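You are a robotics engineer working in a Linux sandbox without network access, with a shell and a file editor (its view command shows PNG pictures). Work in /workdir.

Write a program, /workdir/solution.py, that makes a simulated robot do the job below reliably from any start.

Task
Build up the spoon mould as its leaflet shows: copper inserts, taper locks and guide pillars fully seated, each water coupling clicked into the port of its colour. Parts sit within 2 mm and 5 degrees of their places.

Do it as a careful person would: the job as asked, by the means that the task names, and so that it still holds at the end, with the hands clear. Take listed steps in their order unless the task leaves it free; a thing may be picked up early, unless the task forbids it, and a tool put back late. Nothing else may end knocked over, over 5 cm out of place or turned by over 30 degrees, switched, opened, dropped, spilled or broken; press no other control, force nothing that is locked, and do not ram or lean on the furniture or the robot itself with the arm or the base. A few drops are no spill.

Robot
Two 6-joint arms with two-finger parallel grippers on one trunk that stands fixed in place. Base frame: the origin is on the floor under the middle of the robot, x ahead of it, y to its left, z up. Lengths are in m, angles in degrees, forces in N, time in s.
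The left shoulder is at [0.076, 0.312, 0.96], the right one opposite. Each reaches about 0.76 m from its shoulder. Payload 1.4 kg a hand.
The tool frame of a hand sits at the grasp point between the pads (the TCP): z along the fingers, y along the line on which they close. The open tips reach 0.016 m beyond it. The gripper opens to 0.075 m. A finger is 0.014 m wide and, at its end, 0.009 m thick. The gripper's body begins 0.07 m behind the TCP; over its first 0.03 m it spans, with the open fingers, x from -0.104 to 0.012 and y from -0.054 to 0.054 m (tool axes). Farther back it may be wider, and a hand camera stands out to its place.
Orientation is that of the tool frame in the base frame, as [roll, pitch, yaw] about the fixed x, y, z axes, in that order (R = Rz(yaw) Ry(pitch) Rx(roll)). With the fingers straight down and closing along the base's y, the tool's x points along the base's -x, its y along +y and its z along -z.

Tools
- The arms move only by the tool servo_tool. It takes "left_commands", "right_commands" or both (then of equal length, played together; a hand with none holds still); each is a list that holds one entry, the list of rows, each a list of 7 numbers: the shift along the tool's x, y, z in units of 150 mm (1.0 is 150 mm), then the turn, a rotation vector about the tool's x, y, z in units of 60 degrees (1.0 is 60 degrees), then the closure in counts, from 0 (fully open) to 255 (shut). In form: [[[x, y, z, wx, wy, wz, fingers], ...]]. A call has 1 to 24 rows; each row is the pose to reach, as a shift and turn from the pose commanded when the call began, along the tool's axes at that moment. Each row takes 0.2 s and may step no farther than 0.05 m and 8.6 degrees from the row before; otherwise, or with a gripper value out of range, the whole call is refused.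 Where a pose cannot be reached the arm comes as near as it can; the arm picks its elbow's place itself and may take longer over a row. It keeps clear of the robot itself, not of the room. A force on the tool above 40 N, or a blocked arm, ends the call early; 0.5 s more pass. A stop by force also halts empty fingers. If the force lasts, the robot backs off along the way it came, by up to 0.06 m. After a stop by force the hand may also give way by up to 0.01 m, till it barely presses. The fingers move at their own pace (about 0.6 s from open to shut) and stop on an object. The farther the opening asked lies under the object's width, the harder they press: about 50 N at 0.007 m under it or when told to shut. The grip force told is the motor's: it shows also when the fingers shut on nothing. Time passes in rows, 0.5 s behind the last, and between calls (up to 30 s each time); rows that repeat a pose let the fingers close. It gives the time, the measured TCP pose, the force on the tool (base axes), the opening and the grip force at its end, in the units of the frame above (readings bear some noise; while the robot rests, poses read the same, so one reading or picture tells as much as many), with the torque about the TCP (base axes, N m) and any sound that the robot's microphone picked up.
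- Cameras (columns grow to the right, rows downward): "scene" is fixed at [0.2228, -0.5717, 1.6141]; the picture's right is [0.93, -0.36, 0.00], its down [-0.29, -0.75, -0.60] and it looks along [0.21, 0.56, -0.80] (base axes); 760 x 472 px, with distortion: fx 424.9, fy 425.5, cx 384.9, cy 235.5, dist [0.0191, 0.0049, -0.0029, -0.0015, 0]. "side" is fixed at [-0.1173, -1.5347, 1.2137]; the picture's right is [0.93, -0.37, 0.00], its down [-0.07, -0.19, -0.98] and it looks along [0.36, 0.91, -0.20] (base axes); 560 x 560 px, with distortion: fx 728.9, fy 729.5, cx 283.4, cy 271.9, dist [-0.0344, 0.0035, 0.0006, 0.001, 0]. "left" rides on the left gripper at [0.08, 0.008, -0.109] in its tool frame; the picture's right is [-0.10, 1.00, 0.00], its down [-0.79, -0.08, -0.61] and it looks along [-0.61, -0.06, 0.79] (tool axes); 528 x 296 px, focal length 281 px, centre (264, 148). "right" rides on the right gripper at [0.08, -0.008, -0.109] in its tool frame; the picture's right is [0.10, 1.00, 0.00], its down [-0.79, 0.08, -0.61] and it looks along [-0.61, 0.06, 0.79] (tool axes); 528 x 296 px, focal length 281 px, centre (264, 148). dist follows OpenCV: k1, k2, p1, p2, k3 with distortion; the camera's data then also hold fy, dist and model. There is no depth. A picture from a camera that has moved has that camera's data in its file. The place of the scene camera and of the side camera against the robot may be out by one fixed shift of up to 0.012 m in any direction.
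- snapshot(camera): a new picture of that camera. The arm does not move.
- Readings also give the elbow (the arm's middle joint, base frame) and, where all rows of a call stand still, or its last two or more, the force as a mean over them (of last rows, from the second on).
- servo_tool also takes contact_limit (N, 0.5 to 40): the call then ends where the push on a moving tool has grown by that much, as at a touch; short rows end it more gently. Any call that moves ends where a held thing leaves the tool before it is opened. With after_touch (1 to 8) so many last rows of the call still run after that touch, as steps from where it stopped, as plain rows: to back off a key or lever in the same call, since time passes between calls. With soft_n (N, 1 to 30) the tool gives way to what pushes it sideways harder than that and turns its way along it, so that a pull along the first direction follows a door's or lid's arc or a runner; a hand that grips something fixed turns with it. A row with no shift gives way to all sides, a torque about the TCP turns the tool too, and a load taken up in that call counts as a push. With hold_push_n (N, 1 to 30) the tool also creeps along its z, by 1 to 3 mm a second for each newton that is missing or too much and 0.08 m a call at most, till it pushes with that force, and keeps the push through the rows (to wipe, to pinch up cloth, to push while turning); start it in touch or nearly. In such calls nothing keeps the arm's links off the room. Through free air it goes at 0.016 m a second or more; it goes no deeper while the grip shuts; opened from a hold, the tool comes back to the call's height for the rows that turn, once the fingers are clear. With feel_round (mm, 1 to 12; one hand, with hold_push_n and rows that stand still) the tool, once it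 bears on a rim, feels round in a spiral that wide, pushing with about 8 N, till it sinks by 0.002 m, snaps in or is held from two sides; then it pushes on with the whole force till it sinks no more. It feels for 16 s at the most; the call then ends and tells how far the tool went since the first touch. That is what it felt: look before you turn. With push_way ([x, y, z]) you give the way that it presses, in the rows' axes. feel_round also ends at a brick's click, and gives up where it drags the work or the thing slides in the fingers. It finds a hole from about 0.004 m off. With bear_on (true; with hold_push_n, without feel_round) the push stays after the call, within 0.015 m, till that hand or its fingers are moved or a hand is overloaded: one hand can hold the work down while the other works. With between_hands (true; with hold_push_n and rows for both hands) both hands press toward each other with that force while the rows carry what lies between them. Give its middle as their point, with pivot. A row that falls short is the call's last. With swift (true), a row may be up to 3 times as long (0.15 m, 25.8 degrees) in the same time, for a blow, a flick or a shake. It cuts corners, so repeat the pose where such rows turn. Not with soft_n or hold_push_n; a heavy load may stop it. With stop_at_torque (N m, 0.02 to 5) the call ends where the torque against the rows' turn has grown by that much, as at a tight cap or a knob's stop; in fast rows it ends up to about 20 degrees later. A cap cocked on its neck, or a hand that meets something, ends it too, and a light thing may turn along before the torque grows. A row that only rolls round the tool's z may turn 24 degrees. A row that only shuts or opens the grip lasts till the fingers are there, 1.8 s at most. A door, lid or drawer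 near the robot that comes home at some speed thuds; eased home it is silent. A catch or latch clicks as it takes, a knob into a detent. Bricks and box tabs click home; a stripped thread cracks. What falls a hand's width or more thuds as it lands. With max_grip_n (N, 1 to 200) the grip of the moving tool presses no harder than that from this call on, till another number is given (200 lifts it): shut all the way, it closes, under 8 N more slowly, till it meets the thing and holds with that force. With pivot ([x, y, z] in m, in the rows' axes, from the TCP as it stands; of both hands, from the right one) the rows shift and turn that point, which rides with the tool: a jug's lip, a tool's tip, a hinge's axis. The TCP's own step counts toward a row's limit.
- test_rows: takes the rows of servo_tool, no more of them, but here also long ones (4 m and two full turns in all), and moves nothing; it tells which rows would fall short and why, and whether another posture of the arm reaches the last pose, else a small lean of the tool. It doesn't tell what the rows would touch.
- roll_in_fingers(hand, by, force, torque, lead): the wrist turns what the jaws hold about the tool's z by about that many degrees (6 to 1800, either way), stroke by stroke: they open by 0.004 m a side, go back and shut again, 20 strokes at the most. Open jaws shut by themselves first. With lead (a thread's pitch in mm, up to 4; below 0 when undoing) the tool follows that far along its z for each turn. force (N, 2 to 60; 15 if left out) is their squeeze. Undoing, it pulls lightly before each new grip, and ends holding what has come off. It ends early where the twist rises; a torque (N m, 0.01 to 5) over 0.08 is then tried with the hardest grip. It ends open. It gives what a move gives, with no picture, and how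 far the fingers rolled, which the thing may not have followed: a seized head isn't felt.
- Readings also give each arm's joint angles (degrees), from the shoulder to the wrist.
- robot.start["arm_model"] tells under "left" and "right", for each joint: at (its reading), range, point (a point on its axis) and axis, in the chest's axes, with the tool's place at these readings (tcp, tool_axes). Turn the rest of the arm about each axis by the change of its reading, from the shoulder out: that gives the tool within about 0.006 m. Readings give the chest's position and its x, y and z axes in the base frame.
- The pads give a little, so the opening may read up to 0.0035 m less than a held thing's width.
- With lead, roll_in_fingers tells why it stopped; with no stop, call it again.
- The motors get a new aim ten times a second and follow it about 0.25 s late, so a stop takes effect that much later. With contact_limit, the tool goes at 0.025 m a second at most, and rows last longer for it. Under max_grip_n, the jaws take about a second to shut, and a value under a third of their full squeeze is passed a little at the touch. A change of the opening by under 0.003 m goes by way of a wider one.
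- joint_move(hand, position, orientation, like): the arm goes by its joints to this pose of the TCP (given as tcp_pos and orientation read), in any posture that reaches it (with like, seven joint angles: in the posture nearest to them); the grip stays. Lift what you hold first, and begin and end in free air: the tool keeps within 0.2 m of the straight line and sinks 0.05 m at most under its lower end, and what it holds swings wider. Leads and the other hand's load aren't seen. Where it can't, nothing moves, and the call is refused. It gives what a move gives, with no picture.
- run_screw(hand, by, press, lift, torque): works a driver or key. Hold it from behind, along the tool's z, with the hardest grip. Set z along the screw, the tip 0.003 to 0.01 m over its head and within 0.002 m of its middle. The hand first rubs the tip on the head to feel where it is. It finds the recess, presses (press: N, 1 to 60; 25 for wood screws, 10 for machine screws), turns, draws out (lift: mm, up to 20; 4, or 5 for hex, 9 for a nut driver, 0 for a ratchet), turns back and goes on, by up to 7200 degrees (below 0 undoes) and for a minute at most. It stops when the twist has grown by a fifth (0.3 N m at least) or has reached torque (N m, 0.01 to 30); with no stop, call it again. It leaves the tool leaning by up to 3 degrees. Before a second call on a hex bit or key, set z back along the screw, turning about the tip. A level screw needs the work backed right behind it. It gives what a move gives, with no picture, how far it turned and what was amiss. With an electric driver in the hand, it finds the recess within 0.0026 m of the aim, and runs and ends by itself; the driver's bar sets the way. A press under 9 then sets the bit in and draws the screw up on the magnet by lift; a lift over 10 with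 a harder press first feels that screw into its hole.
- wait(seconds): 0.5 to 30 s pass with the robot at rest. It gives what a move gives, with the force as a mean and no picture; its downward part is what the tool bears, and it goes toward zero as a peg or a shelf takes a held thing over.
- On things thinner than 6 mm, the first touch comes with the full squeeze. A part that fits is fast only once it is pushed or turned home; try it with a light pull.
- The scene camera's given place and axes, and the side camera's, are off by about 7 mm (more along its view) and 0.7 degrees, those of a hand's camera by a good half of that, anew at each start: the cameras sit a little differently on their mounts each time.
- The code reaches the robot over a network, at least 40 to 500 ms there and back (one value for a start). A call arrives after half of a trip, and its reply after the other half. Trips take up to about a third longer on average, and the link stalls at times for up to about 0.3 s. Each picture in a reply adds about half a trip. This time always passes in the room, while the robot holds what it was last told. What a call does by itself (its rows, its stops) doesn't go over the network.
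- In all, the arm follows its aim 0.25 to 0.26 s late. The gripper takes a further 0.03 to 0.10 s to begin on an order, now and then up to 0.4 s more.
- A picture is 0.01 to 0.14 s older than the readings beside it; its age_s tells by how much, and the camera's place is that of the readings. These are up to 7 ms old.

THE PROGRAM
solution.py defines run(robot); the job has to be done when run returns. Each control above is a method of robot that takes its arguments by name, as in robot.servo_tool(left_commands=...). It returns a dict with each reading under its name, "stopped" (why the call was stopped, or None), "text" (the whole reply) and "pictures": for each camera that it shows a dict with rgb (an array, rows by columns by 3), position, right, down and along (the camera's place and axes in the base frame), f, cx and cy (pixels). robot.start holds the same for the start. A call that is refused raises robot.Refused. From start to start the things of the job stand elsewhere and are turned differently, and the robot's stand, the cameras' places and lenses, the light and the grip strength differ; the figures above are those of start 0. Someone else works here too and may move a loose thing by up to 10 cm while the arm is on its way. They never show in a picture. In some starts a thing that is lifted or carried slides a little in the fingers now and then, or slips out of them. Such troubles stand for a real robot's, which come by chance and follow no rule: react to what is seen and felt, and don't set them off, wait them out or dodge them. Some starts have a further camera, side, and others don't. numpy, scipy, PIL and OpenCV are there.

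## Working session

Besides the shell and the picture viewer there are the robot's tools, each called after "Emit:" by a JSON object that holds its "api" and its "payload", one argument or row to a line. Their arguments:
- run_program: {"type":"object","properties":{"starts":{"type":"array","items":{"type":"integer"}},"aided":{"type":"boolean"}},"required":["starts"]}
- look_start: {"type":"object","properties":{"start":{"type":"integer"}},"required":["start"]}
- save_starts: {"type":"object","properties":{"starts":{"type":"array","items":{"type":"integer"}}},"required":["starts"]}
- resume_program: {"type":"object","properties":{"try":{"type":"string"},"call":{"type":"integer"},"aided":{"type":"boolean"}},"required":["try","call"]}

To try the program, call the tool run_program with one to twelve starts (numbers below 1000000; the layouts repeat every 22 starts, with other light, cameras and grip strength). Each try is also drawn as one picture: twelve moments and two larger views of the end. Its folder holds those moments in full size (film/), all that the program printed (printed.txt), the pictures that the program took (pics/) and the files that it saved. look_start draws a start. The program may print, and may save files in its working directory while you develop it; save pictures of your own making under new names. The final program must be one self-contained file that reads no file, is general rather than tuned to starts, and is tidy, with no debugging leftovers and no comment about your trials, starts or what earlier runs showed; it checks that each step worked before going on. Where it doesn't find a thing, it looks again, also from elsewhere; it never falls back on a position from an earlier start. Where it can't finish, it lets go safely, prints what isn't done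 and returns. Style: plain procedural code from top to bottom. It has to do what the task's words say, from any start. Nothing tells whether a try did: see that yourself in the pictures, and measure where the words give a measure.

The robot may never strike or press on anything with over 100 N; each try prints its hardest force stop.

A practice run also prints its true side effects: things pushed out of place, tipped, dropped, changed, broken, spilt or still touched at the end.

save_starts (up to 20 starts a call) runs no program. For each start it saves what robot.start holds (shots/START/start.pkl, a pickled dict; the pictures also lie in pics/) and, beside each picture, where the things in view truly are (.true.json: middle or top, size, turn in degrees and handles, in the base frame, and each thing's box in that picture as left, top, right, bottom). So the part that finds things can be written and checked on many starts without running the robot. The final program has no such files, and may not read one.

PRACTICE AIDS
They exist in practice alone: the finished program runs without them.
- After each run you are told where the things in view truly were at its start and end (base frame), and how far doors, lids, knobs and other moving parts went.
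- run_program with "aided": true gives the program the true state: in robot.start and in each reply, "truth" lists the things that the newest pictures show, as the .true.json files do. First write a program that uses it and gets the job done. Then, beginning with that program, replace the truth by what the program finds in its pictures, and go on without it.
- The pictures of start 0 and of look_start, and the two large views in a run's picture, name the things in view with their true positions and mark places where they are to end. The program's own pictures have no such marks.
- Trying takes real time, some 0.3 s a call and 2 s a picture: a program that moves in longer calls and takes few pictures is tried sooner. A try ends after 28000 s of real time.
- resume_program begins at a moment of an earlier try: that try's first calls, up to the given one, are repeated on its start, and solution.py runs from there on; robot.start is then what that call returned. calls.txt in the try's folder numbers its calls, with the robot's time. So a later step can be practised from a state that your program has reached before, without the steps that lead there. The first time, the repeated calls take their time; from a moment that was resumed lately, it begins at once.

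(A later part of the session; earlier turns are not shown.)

```bash
cd /workdir; ls; wc -l src/*.py; cat mk.sh; cat src/1_core.py src/2_move.py
```

```text
__pycache__
bak
base.py
core.py
cr.py
dev.py
ld.py
lst.py
mk.sh
mo.py
moulds.pkl
old
partfits.pkl
pics
runs
shots
solution.py
src
start0
sub.py
t10.py
t11.py
t12.py
t13.py
t14.py
t15.py
t20.py
t21.py
t22.py
t23.py
t24.py
t25.py
t4.py
t5.py
t6.py
t7.py
t8.py
t9.py
v
  188 src/1_core.py
  152 src/2_move.py
  200 src/3_see.py
  140 src/4_mould.py
   80 src/5_parts.py
  169 src/6_room.py
  195 src/7_find.py
  169 src/8_plan.py
  132 src/9_look.py
  341 src/9_work.py
   48 src/9_zdev.py
 1814 total
#!/bin/bash
cd /workdir; cat src/[1-9]_*.py > solution.py; cp solution.py core.py; python -c "import core"
"""Build up the spoon mould: inserts, taper locks, water couplings, guide pillars.

All planning is done in the mould's own frame: origin in the middle of the plate's top face,
x towards the leaflet, y towards the water ports, z up. Lengths are in metres unless a name
or comment says mm; joint angles are in degrees.
"""
import math
from types import SimpleNamespace as Record

import cv2
import numpy as np
from scipy.ndimage import map_coordinates
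from scipy.optimize import least_squares
from scipy.spatial.transform import Rotation

MM = 0.001
PLATE_HEIGHT = 0.78
TABLE = -0.040
UP = np.array([0.0, 0.0, 1.0])

# What is known during one run: the robot, its arms, the parts and the places.
S = Record()


# ---------------------------------------------------------------- geometry

def turn(vector):
    return cv2.Rodrigues(np.asarray(vector, float))[0]


def turn_vector(R):
    return Rotation.from_matrix(R[:3, :3]).as_rotvec()


def rot_x(degrees):
    return turn([math.radians(degrees), 0, 0])


def rot_y(degrees):
    return turn([0, math.radians(degrees), 0])


def rot_z(degrees):
    return turn([0, 0, math.radians(degrees)])


def frame(R=None, p=(0, 0, 0)):
    M = np.eye(4)
    if R is not None:
        M[:3, :3] = R
    M[:3, 3] = p
    return M


def inverse(M):
    return frame(M[:3, :3].T, -M[:3, :3].T @ M[:3, 3])


def apply(M, points):
    return np.asarray(points) @ M[:3, :3].T + M[:3, 3]


def apply_each(poses, points):
    return points @ poses[:, :3, :3].transpose(0, 2, 1) + poses[:, None, :3, 3]


def shifted(M, by):
    moved = M.copy()
    moved[..., :3, 3] += by
    return moved


def twist(x):
    return frame(turn(x[:3]), x[3:6])


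def untwist(M):
    return np.r_[turn_vector(M), M[:3, 3]]


def length(v):
    return np.linalg.norm(v, axis=-1)


def bearing(v):
    return math.degrees(math.atan2(v[1], v[0]))


def wrap(degrees):
    return (degrees + 180) % 360 - 180


def lean(M):
    """Angle between a thing's own z axis and the vertical."""
    return math.degrees(math.acos(np.clip(M[2, 2], -1, 1)))


def hand_axes(heading, tilt):
    """Fingers closing level, leaning from straight down towards the heading by tilt."""
    return rot_z(heading) @ rot_y(-tilt) @ np.diag([-1.0, 1.0, -1.0])


# ---------------------------------------------------------------- arm model

UPPER_ARM, FOREARM, FOREARM_BEND = 0.264, math.hypot(0.245, 0.06), math.atan2(0.06, 0.245)
WRIST_TO_TCP = np.array([0.044, 0.0, 0.1663])
JOINT_LOW = np.array([-140, -80, 22, -83, 10, -113])
JOINT_HIGH = np.array([165, 110, 165, 83, 170, 113])
CAMERA_MOUNT = frame(Rotation.from_matrix([[-0.0977, -0.7871, -0.6091], [0.9952, -0.0773, -0.0598],
                                           [0.0, -0.6120, 0.7909]]).as_matrix(), [0.0803, 0.0077, -0.1089])


def links(side, q):
    """Elbow, wrist and tool pose in the base frame for six joint angles."""
    R = rot_z(-side * q[0])
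    shoulder = np.array([0.06, 0.3 * side, 0.96]) + R @ [0.02, 0, 0]
    R = R @ rot_y(q[1])
    elbow = shoulder + R @ [0, 0, UPPER_ARM]
    R = R @ rot_y(q[2] - 90)
    wrist = elbow + R @ [0.245, 0, 0.06]
    R = R @ rot_y(q[3])
    flange = wrist + R @ [0.074, 0, 0]
    R = R @ rot_z(side * (q[4] - 90)) @ rot_x(-side * q[5]) @ rot_y(90)
    return elbow, wrist, frame(R, flange + R @ WRIST_TO_TCP)


def forward(side, q):
    return links(side, q)[2]


def backward(side, M):
    """Joint angles for one or many tool poses in the base frame; NaN where a pose is out of reach."""
    x, y, z = np.moveaxis(M[..., :3, 3] - M[..., :3, :3] @ WRIST_TO_TCP - [0.06, 0.3 * side, 0.96], -1, 0)
    swing = np.arctan2(y, x)
    c, s, up = np.cos(swing)[..., None], np.sin(swing)[..., None], M[..., 2, :3]
    ahead, aside = c * M[..., 0, :3] + s * M[..., 1, :3], c * M[..., 1, :3] - s * M[..., 0, :3]
    pitch, yaw = np.arctan2(-up[..., 2], ahead[..., 2]), np.arcsin(np.clip(aside[..., 2], -1, 1))
    out, rise = np.hypot(x, y) - 0.02 - 0.074 * np.cos(pitch), z + 0.074 * np.sin(pitch)
    cosine = (out ** 2 + rise ** 2 - UPPER_ARM ** 2 - FOREARM ** 2) / (2 * UPPER_ARM * FOREARM)
    bend = np.arccos(np.where(np.abs(cosine) <= 1, cosine, np.nan))
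    q2 = np.arctan2(out, rise) - np.arctan2(FOREARM * np.sin(bend), UPPER_ARM + FOREARM * cosine)
    q3 = bend + FOREARM_BEND
    along = np.cos(pitch) * ahead[..., 0] - np.sin(pitch) * up[..., 0]
    across = np.sin(pitch) * ahead[..., 0] + np.cos(pitch) * up[..., 0]
    roll = np.arctan2(np.cos(yaw) * aside[..., 0] - np.sin(yaw) * along, -across)
    return np.degrees(np.stack([-side * swing, q2, q3, pitch - q2 - q3 + math.pi / 2, math.pi / 2 + side * yaw, -side * roll], -1))


def tool_pose(arm, q=None):
    """Where the tool truly is, in the mould's frame, at the given or the last read joint angles."""
    return arm.fix @ arm.base @ forward(arm.side, (arm.q if q is None else q) + arm.offset) @ arm.wrist


def true_joints(arm, M):
    """Joint readings that put the tool truly at one or many poses, and how far they are from their limits."""
    q = backward(arm.side, inverse(arm.fix @ arm.base) @ M @ inverse(arm.wrist)) - arm.offset
    return q, np.nan_to_num(np.minimum(q - JOINT_LOW, JOINT_HIGH - q), nan=-1.0)


def joints_for(arm, M):
    """Joint readings that put the tool truly at M, or None."""
    q, spare = true_joints(arm, M)
    return q if spare.min() > 0 else None


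def point_rates(arm, q, point):
    """How a point of the tool moves per degree of each joint (3 by 6)."""
    here = apply(tool_pose(arm, q), point)
    return np.array([apply(tool_pose(arm, q + 0.01 * step), point) - here for step in np.eye(6)]).T / 0.01


def shoulder_of(arm):
    return apply(arm.base, [0.06, 0.3 * arm.side, 0.96])


def other_arm(arm):
    return S.arms[arm is S.arms[0]]


def new_arm(name, side):
    mirror = np.diag([1.0, side, 1.0, 1.0])
    mount = mirror @ CAMERA_MOUNT @ np.diag([side, 1.0, 1.0, 1.0])
    return Record(name=name, side=side, mount=mount, base=None, offset=np.zeros(6), wrist=np.eye(4), fix=np.eye(4),
                  calibration=np.zeros(18), sights=[], reading=np.zeros(6), slack=np.zeros(6), q=None, aim=None,
                  closure=0, width=0.075, table=None, held=None,
                  drag={1: np.array([0.35, 1.6, 1.1, 1.0, 1.1, 1.0]), -1: np.array([0.35, 1.9, 1.1, 1.0, 1.1, 1.0])})


# ---------------------------------------------------------------- moving an arm

# The joints are springs with dry friction: an aim has to lie beyond the wanted angle by the
# joint's drag, and by the give under whatever load the hand bears.
STIFFNESS = np.array([80.0, 80.0, 80.0, 10.0, 10.0, 10.0])
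PLAY = np.array([0.13, 0.11, 0.10, 0.08, 0.12, 0.0])
# How far the hand yields to each newton without the readings showing it.
SAG = 0.0005


def read(reply):
    for arm in S.arms:
        R = Rotation.from_euler('xyz', reply[arm.name + '_orientation'], degrees=True).as_matrix()
        q = backward(arm.side, frame(R, reply[arm.name + '_tcp_pos']))
        q = q if q[2] > 35 else np.delete(reply[arm.name + '_joint angles'], 2)
        arm.slack = np.clip(arm.slack + q - arm.reading, -PLAY, PLAY)
        arm.reading, arm.q, arm.width = q, q - arm.slack, reply[arm.name + '_gripper_width']
    return reply


def joint_move(arm, q):
    """Go to joint angles by the robot's own joint move, which also puts the aim at a known place."""
    M = forward(arm.side, q)
    angles = Rotation.from_matrix(M[:3, :3]).as_euler('xyz', degrees=True)
    read(S.robot.joint_move(hand=arm.name, position=M[:3, 3].tolist(), orientation=angles.tolist(),
                            like=np.insert(q, 2, 0).tolist()))
    arm.aim = q


def drive(arm, aims):
    """Play a list of joint aims, a row each or more where the step is long. Raises if stopped or if the part is lost."""
    steps, last = [], arm.aim
    for aim in aims:
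        for count in range(1, 200):
            part = [last + (aim - last) * i / count for i in range(count + 1)]
            poses = [forward(arm.side, q) for q in part]
            moves = np.array([untwist(inverse(a) @ b) for a, b in zip(poses, poses[1:])])
            if length(moves[:, 3:]).max() < 0.048 and length(moves[:, :3]).max() < math.radians(8.3):
                break
        steps += part[1:]
        last = aim
    for first in range(0, len(steps), 24):
        batch = steps[first:first + 24]
        back = inverse(forward(arm.side, arm.aim))
        moves = [untwist(back @ forward(arm.side, q)) for q in batch]
        rows = [(m[3:] / 0.15).tolist() + (m[:3] / math.radians(60)).tolist() + [arm.closure] for m in moves]
        reply = read(S.robot.servo_tool(**{arm.name + '_commands': [rows]}))
        arm.aim = batch[-1]
        S.heard += ' '.join(line for line in reply['text'].splitlines() if line.startswith('heard'))
        S.log.append(('drive', arm.name, arm.aim, arm.reading, reply[arm.name + '_ft_force'], reply['time_s'], reply['stopped'])); said(reply) #DEV
        if reply['stopped']:
            arm.aim = None
            raise RuntimeError(f"the {arm.name} arm was stopped: {reply['stopped']}")
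        if arm.held is not None and not holding(arm):
            raise RuntimeError(f'the part has left the {arm.name} hand')


def holding(arm):
    return arm.held is not None and arm.width > 0.55 * arm.held.width


def give(arm, q, push=0.0, point=(0, 0, 0)):
    """Extra joint aim that carries the held part and pushes a point of the tool down by push newtons."""
    torque = -push * point_rates(arm, q, point)[2] if push else np.zeros(6)
    if arm.held is not None:
        torque = torque + arm.held.shape.weight * point_rates(arm, q, arm.held.in_hand[:3, 3])[2]
    return np.degrees(np.degrees(torque) / STIFFNESS)


def drag(arm, way):
    return (arm.drag[1] * (1 + way) - arm.drag[-1] * (1 - way)) / 2


def follow(arm, path, learning=0.3):
    """Move through joint angles, leading each joint by its drag, and learn the drag from where it ends."""
    aims, last, way, run = [], arm.q, np.zeros(6), np.zeros(6)
    for q in path:
        step = q - last
        moves = np.abs(step) > 0.12
        run = np.where(moves & (np.sign(step) != way), 0, run) + np.abs(step) * moves
        way = np.where(moves, np.sign(step), way)
        last = np.where(moves, q, last)
        aims.append(last + drag(arm, way) + give(arm, q))
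    drive(arm, aims + aims[-1:])
    arm.slack = np.where(run > 0.5, way * PLAY, arm.slack)
    arm.q = arm.reading - arm.slack
    short = (last - arm.q) * way
    S.log.append(('follow', arm.name, last, aims[-1], arm.q, way, run, arm.held and arm.held.shape.weight)) #DEV
    for sign in (1, -1):
        learn = (way == sign) & (run > 1.0) & (np.abs(short) < 1.5)
        arm.drag[sign] = np.clip(arm.drag[sign] + learning * short * learn, 0.1, 3.0)


def joint_line(start, end, step=7.0):
    count = max(1, math.ceil(np.abs(end - start).max() / step))
    return [start + (end - start) * i / count for i in range(1, count + 1)]


def reach_near(arm, M):
    """Joint angles for a pose, with the hand leaning a little otherwise if that is what it takes; or None."""
    for extra in (0, 1, 2, 4, 7, 10, 14, 19, 25, -5, -10, -20):
        q = joints_for(arm, M @ frame(rot_y(-extra)))
        if q is not None:
            return q
    return None


def reach(arm, M):
    q = reach_near(arm, M)
    if q is None:
        raise RuntimeError(f'a pose is out of the {arm.name} arm\'s reach')
    return q


def straight(arm, start, end, step=0.012):
    """Joint angles along a straight way between two tool poses."""
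    move = untwist(inverse(start) @ end)
    count = max(1, math.ceil(max(length(move[3:]) / step, length(move[:3]) / 0.08)))
    return [reach(arm, start @ twist(move * i / count)) for i in range(1, count + 1)]


def closure_for(width):
    return int(np.clip(round(255 * (1 - width / 0.075)), 0, 255))


def set_grip(arm, width):
    arm.closure = closure_for(width)
    drive(arm, [arm.aim])


def settle(arm, point, target, tolerance=0.0006):
    """Aim a point of the tool with the two light wrist joints, so that the shoulder alone lowers it onto the target.

    Returns the joint angles at the target. Each try backs off and comes in from the same side.
    """
    bias = np.zeros(6)
    for tries_left in range(6, -1, -1):
        q = arm.q.copy()
        for _ in range(2):
            rates = point_rates(arm, q, point)
            q[[1, 3, 4]] += np.linalg.solve(rates[:, [1, 3, 4]], target - apply(tool_pose(arm, q), point))
        above = np.where([0, 0, 0, 1, 1, 0], q, arm.q)
        miss = rates * (above - arm.q)
        S.log.append(('settle', arm.name, length(miss.sum(1)) / MM)); S.settles.append(round(float(length(miss.sum(1)) / MM), 1)) #DEV
        if length(miss.sum(1)) < tolerance or not tries_left:
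            return q
        back = np.r_[0, 0, 0, np.sign(rates[2, 3:5]) * (length(miss[:, 3:5].T) > tolerance / 2), 0]
        above = np.where(back != 0, q, arm.q)
        follow(arm, [above + bias + share * back for share in (1.0, 1.3, 0.6, 0)], learning=0)
        bias += 0.6 * (above - arm.q) * (back != 0)
```

```bash
cd /workdir; cat src/3_see.py src/4_mould.py src/5_parts.py
```

```text
# ---------------------------------------------------------------- pictures and edge fitting

# Corners of one finger in the tool's frame with the grip shut (mm), and the edges that show against the room.
FINGER = np.array([[7, 0, 16], [7, 2.6, 16], [-7, 0, 16], [7, 7.3, -10.6], [7, 22.5, -47], [-42, 1.4, -27.3],
                   [7, 24, -72], [7, 2, -72], [-78, 2, -72]], float)
FINGER_EDGES = [(1, 3, 10, -1), (3, 4, 12, -1), (0, 2, 4, 1), (2, 5, 14, 1), (0, 1, 1, -1)]


def make_view(picture):
    rgb = picture['rgb']
    focal = np.array([picture['f'], picture.get('fy', picture['f'])])
    centre = np.array([picture['cx'], picture['cy']]) - 0.5
    if picture.get('dist') is not None:
        K = np.array([[focal[0], 0, centre[0]], [0, focal[1], centre[1]], [0, 0, 1]])
        rgb = cv2.undistort(rgb, K, np.array(picture['dist'], float))
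    axes = Rotation.from_matrix(np.array([picture['right'], picture['down'], picture['along']]).T).as_matrix()
    free = np.zeros(rgb.shape[:2], np.uint8)
    free[3:-3, 3:-3] = 1
    image = cv2.GaussianBlur(np.sqrt(rgb.astype(np.float32) * 255), (0, 0), 0.6)
    return Record(rgb=rgb, image=image, ridges=edge_field(image, 0.8, 1.3), free=free, focal=focal, centre=centre,
                  pose=frame(axes, picture['position']))


def edge_field(image, before, after):
    """Edge direction (as a doubled angle) weighted by a saturating edge strength."""
    smooth = cv2.GaussianBlur(image, (0, 0), before)
    gx, gy = cv2.Sobel(smooth, -1, 1, 0) / 8, cv2.Sobel(smooth, -1, 0, 1) / 8
    a, b = (gx * gx - gy * gy).sum(2), 2 * (gx * gy).sum(2)
    return cv2.GaussianBlur(np.dstack([a, b]) / (np.hypot(a, b) + 25)[..., None], (0, 0), after)


def project(view, points):
    local = apply(inverse(view.pose), points)
    return local[..., :2] / np.maximum(local[..., 2:], 0.005) * view.focal + view.centre


def sample(image, pixels):
    """Values of an image at pixel places of any shape; zero outside."""
    flat = pixels.reshape(-1, 2).astype(np.float32)
    padded = np.pad(flat, ((0, 1024 - len(flat) % 1024), (0, 0))).reshape(-1, 1024, 2)
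    values = cv2.remap(image, padded, None, cv2.INTER_LINEAR)
    return values.reshape(-1, *image.shape[2:])[:len(flat)].reshape(*pixels.shape[:-1], *image.shape[2:])


def cover(view, points, margin=4):
    """Take the picture of a convex body out of what a view may use."""
    hull = cv2.convexHull(np.clip(project(view, points), -4000, 4000).round().astype(np.int32))
    cv2.fillConvexPoly(view.free, hull, 0)
    cv2.polylines(view.free, [hull], True, 0, 2 * margin)


def corners(low, high):
    return np.array([[x, y, z] for x in (low[0], high[0]) for y in (low[1], high[1]) for z in (low[2], high[2])], float)


def cover_fingers(view, margin):
    half = view.width / MM / 2
    bar = corners((-10, half - 36, -100), (9, half + 24, -64)) * [1, view.arm.side, 1]
    finger = FINGER + [0, half, 0]
    for body in (finger[[0, 1, 2, 3, 5]], finger[[0, 3, 4, 5, 6, 7, 8]]):
        for mirror in (1, -1):
            cover(view, apply(view.pose @ inverse(view.arm.mount), body * [1, mirror, 1] * MM), margin)
    for body in (bar, corners((-30, -50, -95), (8, 50, -73))):
        cover(view, apply(view.pose @ inverse(view.arm.mount), body * MM), margin)


def hand_view(arm, margin=4):
    view = make_view(S.robot.snapshot(camera=arm.name)['pictures'][arm.name])
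    view.arm, view.q, view.width, view.pose = arm, arm.q, arm.width, tool_pose(arm) @ arm.mount
    if margin:
        cover_fingers(view, margin)
    S.views.append(view) #DEV
    return view


def line(a, b, count, sign=0):
    """Edge points as rows of place (mm), direction and sign: 1 if it is brighter on the right of the way."""
    a, b = np.array(a, float), np.array(b, float)
    along = 0.06 + 0.88 * (np.arange(count) + 0.5) / count
    return np.c_[a + (b - a) * along[:, None], np.tile((b - a) / length(b - a), (count, 1)), np.full(count, sign)]


def loop(points, z, spacing, sign=0):
    pairs = zip(points, np.roll(points, -1, 0))
    return np.vstack([line([*a, z], [*b, z], max(2, round(math.dist(a, b) / spacing)), sign) for a, b in pairs])


def oblong(low, high, z, spacing, sign=0):
    return loop(np.array([low[:2], (high[0], low[1]), high[:2], (low[0], high[1])]), z, spacing, sign)


def ring(centre, radius, count, sign=0):
    a = np.arange(count) * 2 * math.pi / count
    spokes = np.c_[np.cos(a), np.sin(a), 0 * a]
    return np.c_[centre + radius * spokes, np.cross(UP, spokes), np.full(count, sign)]


def hidden_by(boxes, points, eye):
    """Which points lie behind any of these boxes, seen from the eye."""
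    way = eye - points + 1e-9
    hidden = np.zeros(points.shape[:-1], bool)
    for low, high in boxes:
        a, b = (np.array(low) - points) / way, (np.array(high) - points) / way
        hidden |= np.maximum(np.minimum(a, b).max(-1), 0) < np.maximum(a, b).min(-1)
    return hidden


def edge_pixels(view, outline, pose):
    """A thing's edge points in space and in the picture, with their normals there and their signs."""
    edges = outline(apply(inverse(pose), view.pose[:3, 3]) / MM)
    points = apply(pose, edges[:, :3] * MM)
    pixels = project(view, points)
    way = project(view, points + 1e-4 * edges[:, 3:6] @ pose[:3, :3].T) - pixels
    way /= length(way)[:, None] + 1e-12
    return points, pixels, np.c_[-way[:, 1], way[:, 0]], edges[:, 6]


def match_edges(view, pixels, normals, signs, reach):
    """Distance along each normal to the likeliest edge within reach, and how far to trust it."""
    steps = np.arange(-reach - 1, reach + 1.01, 0.5)
    rays = pixels[:, None] + normals[:, None] * steps[:, None]
    across = (normals[:, ::-1] * [1, -1])[:, None]
    profile = sum(sample(view.image, rays + across * k) for k in (-1, 0, 1)) / 3
    change = profile[:, 2:] - profile[:, :-2]
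    size, steps = length(change), steps[2:-2]
    peak = (size[:, 1:-1] >= size[:, 2:]) & (size[:, 1:-1] > size[:, :-2])
    peak &= (change.sum(2)[:, 1:-1] * signs[:, None] >= 0) & (sample(view.free, rays[:, 2:-2]) > 0)
    merit = peak * np.sqrt(size[:, 1:-1]) * np.exp(-0.5 * (steps / reach) ** 2)
    best, each = merit.argmax(1), np.arange(len(pixels))
    before, top, after = size[each, best], size[each, best + 1], size[each, best + 2]
    distance = steps[best] + 0.25 * np.clip((before - after) / np.minimum(before - 2 * top + after, -1e-6), -1, 1)
    return distance, (merit.max(1) > 0) * np.clip((top - 2) / 6, 0, 1)


def fit(views, outline, pose, axes, spread, reaches=(5, 4, 3, 2, 2)):
    """Move a thing till its edges lie on those in the views.

    It turns about and shifts along `axes`; spread says how far it is expected to (3 angles, 3 lengths).
    """
    prior = np.diag(1 / np.r_[np.radians(spread[:3]), spread[3:]] ** 2)
    start, total = inverse(axes) @ pose, np.zeros(6)
    for reach in reaches:
        rates, gaps, trust = [], [], []
        for view in views:
            points, pixels, normals, signs = edge_pixels(view, outline, pose)
            gap, weight = match_edges(view, pixels, normals, signs, reach)
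            local = apply(inverse(view.pose), points)
            depth = np.maximum(local[:, 2:], 0.005)
            slope = normals * view.focal / depth
            slope = np.c_[slope, -(slope * local[:, :2] / depth).sum(1)] @ view.pose[:3, :3].T @ axes[:3, :3]
            shown = sample(view.free, pixels) > 0
            rates.append(np.c_[np.cross(apply(inverse(axes), points) - total[3:], slope), slope][shown])
            gaps.append(gap[shown])
            trust.append(weight[shown])
        rates, gaps, trust, step = np.vstack(rates), np.concatenate(gaps), np.concatenate(trust), np.zeros(6)
        for _ in range(6):
            weight = trust / (1 + ((gaps - rates @ step) / (reach / 2.5)) ** 2) ** 2 / 0.6 ** 2
            information = rates.T @ (rates * weight[:, None])
            step = np.linalg.solve(information + prior, rates.T @ (weight * gaps) - prior @ total)
        total = total + step
        pose = axes @ twist(total) @ start
    share = (trust * (np.abs(gaps) < 1.0)).sum() / max(len(gaps), 1)
    return Record(pose=pose, share=share, count=len(gaps), information=information, moved=total)


def edge_scores(view, outline, pose, moves):
    """For each of many rigid moves of a thing: the summed edge support, and the number of points in view."""
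    points, _, normals, _ = edge_pixels(view, outline, pose)
    pixels = project(view, apply_each(moves, points))
    doubled = np.c_[normals[:, 0] ** 2 - normals[:, 1] ** 2, 2 * normals[:, 0] * normals[:, 1]]
    shown = sample(view.free, pixels)
    return ((sample(view.ridges, pixels) * doubled).sum(2) * shown).sum(1), shown.sum(1)


def move_grid(axes, *ranges):
    """Rigid moves on a grid of three turns (degrees) about and three shifts along these axes."""
    grid = np.stack(np.meshgrid(*ranges, indexing='ij'), -1).reshape(-1, 6)
    moves = np.tile(np.eye(4), (len(grid), 1, 1))
    moves[:, :3, :3] = Rotation.from_rotvec(grid[:, :3], degrees=True).as_matrix()
    moves[:, :3, 3] = grid[:, 3:]
    return axes @ moves @ inverse(axes)


def span(limit, step):
    return np.arange(-round(limit / step), round(limit / step) + 1) * step


def search(views, outline, pose, moves, axes, spread, tries=4):
    """Fit from the best supported of the moves; return the fit that explains most edges."""
    score = sum(edge_scores(view, outline, pose, moves)[0] for view in views)
    probe = np.vstack([edge_pixels(views[0], outline, pose)[0][::9]])
    pixels = project(views[0], apply_each(moves, probe))
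    fits = []
    for _ in range(tries):
        best = score.argmax()
        fits.append(fit(views, outline, moves[best] @ pose, moves[best] @ axes, spread, (6, 4, 3, 2, 2)))
        score[np.median(length(pixels - pixels[best]), axis=1) < 4] = -1e9
    return max(fits, key=lambda found: found.share * found.count)


# ---------------------------------------------------------------- the mould and the calibration

# Solid blocks of the mould and the two racks beside it: low and high corner, mm.
PLATE = ((-90, -122, -40), (90, 122, 0))
RUNNER = ((-48.2, -12.9, 0), (48.2, 12.9, 10.9))
MANIFOLD = ((-44.4, 127.6, -40), (44.4, 168, -5.9))
BED = ((-90, -146, -40), (90, 171, -26.2))
RACKS = [((-100, -248.6, -40), (100, -200, -13.6)), ((-3.2, 214.1, -40), (93.4, 255, -20))]
# The next work place: its rig, its leaflet and its hoses.
NEIGHBOURS = [((15, -800, -40), (130, -338, 35)), ((150, -800, -40), (360, -410, 230)), ((-195, -800, -40), (-40, -415, -24))]
TABLE_LOW, TABLE_HIGH = np.array([-235, -420]), np.array([300, 315])


def new_places():
    """Where the parts go, in the order of the leaflet; mouth is the middle of the opening (mm)."""
    rows = [('insert', (x, y, 0)) for x in (31, -31) for y in (47, -47)]
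    rows += [('lock', (72, 0, 0)), ('lock', (-72, 0, 0)), ('red', (24, 147.8, -5.9)), ('blue', (-24, 147.8, -5.9))]
    rows += [('pillar', (66, 102, 0)), ('pillar', (66, -102, 0)), ('pillar', (-66, 102, 0)), ('thick', (-66, -102, 0))]
    return [Record(kind=kind, mouth=np.array(mouth, float), part=None, misses=0) for kind, mouth in rows]


def rim(edges, chamfer, eye):
    """The dark edge of a chamfered opening: the chamfer's foot where its face shows, else its top."""
    inward = np.cross(UP, edges[:, 3:6])
    shows = ((eye - edges[:, :3]) * (inward + UP)).sum(1) > 0
    edges[:, :3] -= chamfer * np.where(shows[:, None], UP, inward)
    return edges


def mould_outline(eye):
    edges = [oblong(*PLATE, 0, 9), oblong(*RUNNER, RUNNER[1][2], 8), oblong(*MANIFOLD, MANIFOLD[1][2], 8, -1),
             line((-90, -120, -26.2), (-90, 120, -26.2), 20), line((-85, -146, -26.2), (85, -146, -26.2), 14),
             line((-85, 171, -26.2), (-55, 171, -26.2), 5)]
    blocks = [RUNNER, MANIFOLD, (PLATE[0], (90, 122, -3))]
    for place in S.places:
        x, y, _ = place.mouth
        if place.kind == 'insert':
            low, high = (x - 19.2, y - 31.2, 0), (x + 19.2, y + 31.2, 11)
            sides = oblong(low, high, 11 if place.part else 0, 6.5, -1 if place.part else 1)
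            sides = sides[(sides[:, :2] - [x, y]) @ [-1, 1] * np.sign(y) < 40]
            edges.append(sides * [1, 1, 1, 1, 1, 1, 0] if place.part else rim(sides, 1.5, eye))
            blocks += [(low, high)] * bool(place.part)
        elif place.kind in ('red', 'blue'):
            edges.append(ring(place.mouth, 15.1, 18, 1))
        elif not place.part:
            edges.append(rim(ring(place.mouth, 7.9 if place.kind == 'pillar' else 9.9, 16, 1), 1.3, eye))
        if place.part and place.kind != 'insert':
            blocks.append((place.mouth - [12, 12, 1], place.mouth + [12, 12, 52 if place.kind in ('pillar', 'thick') else 30]))
    edges = np.vstack(edges)
    return edges[~hidden_by([(np.add(low, 0.3), np.add(high, -0.3)) for low, high in blocks], edges[:, :3], eye)]


def find_mould(view):
    """The mould's pose in the base frame from a fixed camera's picture, or None."""
    cell, half = 0.003, 54
    x, y = np.meshgrid(np.arange(0.1, 1.0, cell), np.arange(-0.6, 0.6, cell))
    above = sample(view.image, project(view, np.dstack([x, y, np.full_like(x, PLATE_HEIGHT)])))
    field = edge_field(above, 0.3, 0.6)
    edges = mould_outline(np.array([0, 0, 1000.0]))
    edges = edges[np.abs(edges[:, 2]) < 3]
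    found = []
    for yaw in range(-90, 90, 3):
        cells = np.round(edges[:, :3] @ rot_z(yaw).T * MM / cell).astype(int) + half
        way = edges[:, 3:6] @ rot_z(yaw).T
        pattern = np.zeros((2 * half + 1, 2 * half + 1, 2), np.float32)
        pattern[cells[:, 1], cells[:, 0]] = np.c_[way[:, 1] ** 2 - way[:, 0] ** 2, -2 * way[:, 0] * way[:, 1]]
        _, score, _, (i, j) = cv2.minMaxLoc(cv2.matchTemplate(field, pattern, cv2.TM_CCORR))
        for flip in (0, 180):
            pose = frame(rot_z(yaw + flip), [x[0, i + half], y[j + half, 0], PLATE_HEIGHT])
            found.append((score / len(edges) + 0.3 * np.clip(port_contrast(view, pose), -0.3, 0.3), pose))
    pose = max(found, key=lambda pair: pair[0])[1]
    best = fit([view], mould_outline, pose, pose, [0.7, 0.7, 3, 0.01, 0.01, 0.005], (3, 2, 2, 1.5))
    S.log.append(('mould', best.share, port_contrast(view, best.pose))) #DEV
    return best.pose if best.share > 0.45 and port_contrast(view, best.pose) > 0.1 else None


def port_contrast(view, pose):
    """How much redder the red port's ring is than the blue one's."""
    colours = [sample(view.image, project(view, apply(pose, ring(place.mouth, 11, 16)[:, :3] * MM))).mean(0)
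               for place in S.places if place.kind in ('red', 'blue')]
    red, blue = [(c[0] - c[2]) / (c.mean() + 1) for c in colours]
    return red - blue


def finger_outline(eye):
    return np.vstack([line((FINGER[a] + [0, 37.5, 0]) * [1, m, 1], (FINGER[b] + [0, 37.5, 0]) * [1, m, 1], count, sign * m)
                      for m in (1, -1) for a, b, count, sign in FINGER_EDGES])


def measure_mount(arm, views):
    """Where the camera sits on the hand, from pictures of the open fingers. False if they are not found."""
    bare = [Record(**{**vars(view), 'pose': arm.mount, 'free': np.ones_like(view.free)}) for view in views]
    axes = frame(arm.mount[:3, :3])
    moves = move_grid(axes, 0, 0, 0, span(0.010, MM), span(0.010, MM), span(0.018, 3 * MM))
    found = search(bare, finger_outline, np.eye(4), moves, axes, [0.3, 0.3, 0.3, 0.005, 0.005, 0.008], 2)
    S.log.append(('mount', arm.name, found.share)) #DEV
    if found.share > 0.6:
        arm.mount = inverse(found.pose) @ arm.mount
    return found.share > 0.6


def sight_mould(view, lost=False):
    """Correct a hand view's pose by the mould in it, and keep that for the calibration. False if not seen."""
    camera = view.pose
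    if lost:
        moves = move_grid(camera, span(8, 0.5), span(8, 0.5), span(6, 3), 0, 0, 0)
        found = search([view], mould_outline, np.eye(4), moves, camera, [3, 3, 3, 0.02, 0.02, 0.02], 6)
    else:
        found = fit([view], mould_outline, np.eye(4), camera, [0.6, 0.6, 0.6, 0.003, 0.003, 0.003], (6, 4, 3, 2, 2))
    good = found.share > 0.55 and found.count > 70
    S.log.append(('sight', view.arm.name, lost, found.share, found.count, untwist(inverse(camera) @ found.pose @ camera))) #DEV
    if good:
        view.pose = inverse(found.pose) @ camera
        floor = np.diag(np.r_[np.radians([0.15] * 3), [0.0007] * 3] ** 2)
        scatter = np.linalg.inv(found.information + np.eye(6)) + floor
        view.arm.sights.append(Record(q=view.q, pose=view.pose, weight=np.linalg.inv(np.linalg.cholesky(scatter))))
    return good


def calibrate(arm):
    """Fit where an arm stands, its joint offsets and the set of its hand to its sightings of the mould."""
    usual = np.r_[0, math.radians(-0.8), np.zeros(13), -0.0015, 0, -0.002]
    spread = np.r_[np.radians([0.5, 0.6, 1.5]), 0.012, 0.012, 0.003, [1.8] * 6, np.radians([0.2] * 3), [0.001] * 3]
    shoulder = frame(p=[0.06, 0.3 * arm.side, 0.96])

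    def misfit(scaled):
        x = usual + scaled * spread
        arm.base = twist(np.r_[0, 0, x[2:6]]) @ S.base @ shoulder @ frame(turn([x[0], x[1], 0])) @ inverse(shoulder)
        arm.offset, arm.wrist = x[6:12], twist(x[12:])
        errors = []
        for sight in arm.sights:
            gap = inverse(sight.pose) @ arm.base @ forward(arm.side, sight.q + arm.offset) @ arm.wrist @ arm.mount
            error = sight.weight @ np.r_[cv2.Rodrigues(gap[:3, :3])[0].ravel(), gap[:3, 3]]
            errors.append(error / (1 + (error @ error) / 30) ** 0.25)
        return np.concatenate(errors + [scaled])

    arm.calibration = least_squares(misfit, arm.calibration, method='lm', max_nfev=200, xtol=1e-4, ftol=1e-4).x
    misfit(arm.calibration)


# ---------------------------------------------------------------- the parts

def turned_outline(profile, sign):
    """Outline of a turned part with this profile of (height, radius), mm. The outside is to the right of the way."""
    heights, radii = np.array(profile, float).T
    slopes = np.arctan2(np.diff(radii), np.diff(heights) + 1e-9)
    bulges = np.diff(np.r_[math.pi / 2, slopes, -math.pi / 2]) < -0.3
    rims = np.vstack([ring((0, 0, z), r, max(14, round(3 * r))) for z, r in zip(heights[bulges], radii[bulges])])
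    depths = np.linspace(-1, 1, 49)[:, None] ** 3 * 40 + np.linspace(-1, 1, 49)[:, None] * 20

    def outline(eye):
        edges, out = [rims], [rims[:, :3] * [1, 1, 0]]
        for (z0, r0), (z1, r1) in zip(profile, profile[1:]):
            cosine = (r0 + (r1 - r0) / max(z1 - z0, 1e-6) * (eye[2] - z0)) / max(length(eye[:2]), 1e-6)
            if z1 - z0 > 2.9 and abs(cosine) < 1:
                for way in (1, -1):
                    spoke = rot_z(bearing(eye) + way * math.degrees(math.acos(cosine)))[:, 0]
                    edges.append(line(spoke * r0 + UP * z0, spoke * r1 + UP * z1, max(3, round((z1 - z0) / 2.5)), 0))
                    out.append(np.tile(spoke, (len(edges[-1]), 1)))
        edges, out = np.vstack(edges), np.vstack(out)
        sight = (edges[:, :3] - eye) / length(edges[:, :3] - eye)[:, None]
        rays = edges[:, None, :3] + sight[:, None] * depths
        inside = length(rays[..., :2]) < np.interp(rays[..., 2], heights + 1e-6 * np.arange(len(heights)), radii, 0, 0) - 0.3
        edges[:, 3:6] *= np.sign((np.cross(sight, edges[:, 3:6]) * out).sum(1) + 1e-9)[:, None]
        edges[:, 6] = sign
        return edges[~inside.any(1)]

    return outline


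def turned_shape(profile, bodies, weight, sign=0):
    """bodies are the plain cylinders that stand for it when keeping clear: bottom, top and radius."""
    points = np.vstack([ring((0, 0, z), r, 10)[:, :3] for a, b, r in bodies for z in np.linspace(a, b, 2 + int(b - a) // 10)])
    return Record(outline=turned_outline(profile, sign), points=points * MM, weight=weight, height=profile[-1][0] * MM,
                  bodies=bodies, boxes=[((-r, -r, a), (r, r, b)) for a, b, r in bodies])


def pillar_shape(r, weight):
    profile = [(0, r - 1.5), (1.5, r), (26, r), (26, r + 3), (30, r + 3), (30, r), (65, r), (74.5, r - 1.3), (76, r - 2.8)]
    return turned_shape(profile, [(0, 26, r), (26, 30, r + 3), (30, 76, r)], weight)


def coupling_shape():
    profile = [(0, 3.6), (1.5, 4.9), (14, 4.9), (14, 9), (15, 9.9), (31, 9.9), (32, 9), (32, 4.5), (37, 4.5), (38, 3.8),
               (41, 3.8), (42, 4.5), (45.2, 4.5), (46, 3.8)]
    return turned_shape(profile, [(0, 14, 5), (14, 32, 10), (32, 46, 4.5)], 0.4)


# An insert seen from above, with its bowl towards +x (mm).
INSERT = np.array([(-31, -19), (31, -19), (31, 8.5), (20.5, 19), (-31, 19)], float)
INSERT_HEIGHT = 24
BOWL = np.array([(-27, 4.2), (-11.5, 6.8), (-5, 11), (5, 12.7), (15, 11), (22, 6.5), (25, 0)])
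BOWL_EDGES = loop(np.vstack([BOWL, BOWL[-2::-1] * [1, -1]]), INSERT_HEIGHT, 4)


def insert_outline(eye):
    ways = np.roll(INSERT, -1, 0) - INSERT
    facing = ((eye[:2] - INSERT) * ways[:, ::-1] * [1, -1]).sum(1) > 0
    edges = [BOWL_EDGES] if eye[2] > INSERT_HEIGHT + 0.3 * length(eye) else []
    for i, (a, b) in enumerate(zip(INSERT, np.roll(INSERT, -1, 0))):
        for z, seen in ((INSERT_HEIGHT, eye[2] > INSERT_HEIGHT), (0.8, eye[2] < 0)):
            if seen or facing[i]:
                edges.append(line([*a, z], [*b, z], round(math.dist(a, b) / 3.5)))
        if facing[i] != facing[i - 1]:
            edges.append(line([*a, 0], [*a, INSERT_HEIGHT], 8))
    return np.vstack(edges)


def insert_shape():
    box = ((-31, -19, 0), (31, 19, INSERT_HEIGHT))
    points = np.vstack([loop(INSERT, z, 9)[:, :3] for z in (0, 12, 24)] + [np.c_[INSERT, np.full(5, z)] for z in (0, 24)])
    return Record(outline=insert_outline, points=points * MM, weight=4.0, height=INSERT_HEIGHT * MM, boxes=[box])


SHAPES = {'insert': insert_shape(), 'red': coupling_shape(), 'blue': coupling_shape(),
          'lock': turned_shape([(0, 8.5), (1.3, 9.8), (12, 9.8), (12, 13.3), (22.2, 13.3), (22.2, 10.2), (33.5, 7.8), (34.4, 7)],
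                               [(0, 12, 10), (12, 22, 13.5), (22, 35, 10.5)], 1.0, 1),
          'pillar': pillar_shape(8, 1.2), 'thick': pillar_shape(10, 1.8)}
```

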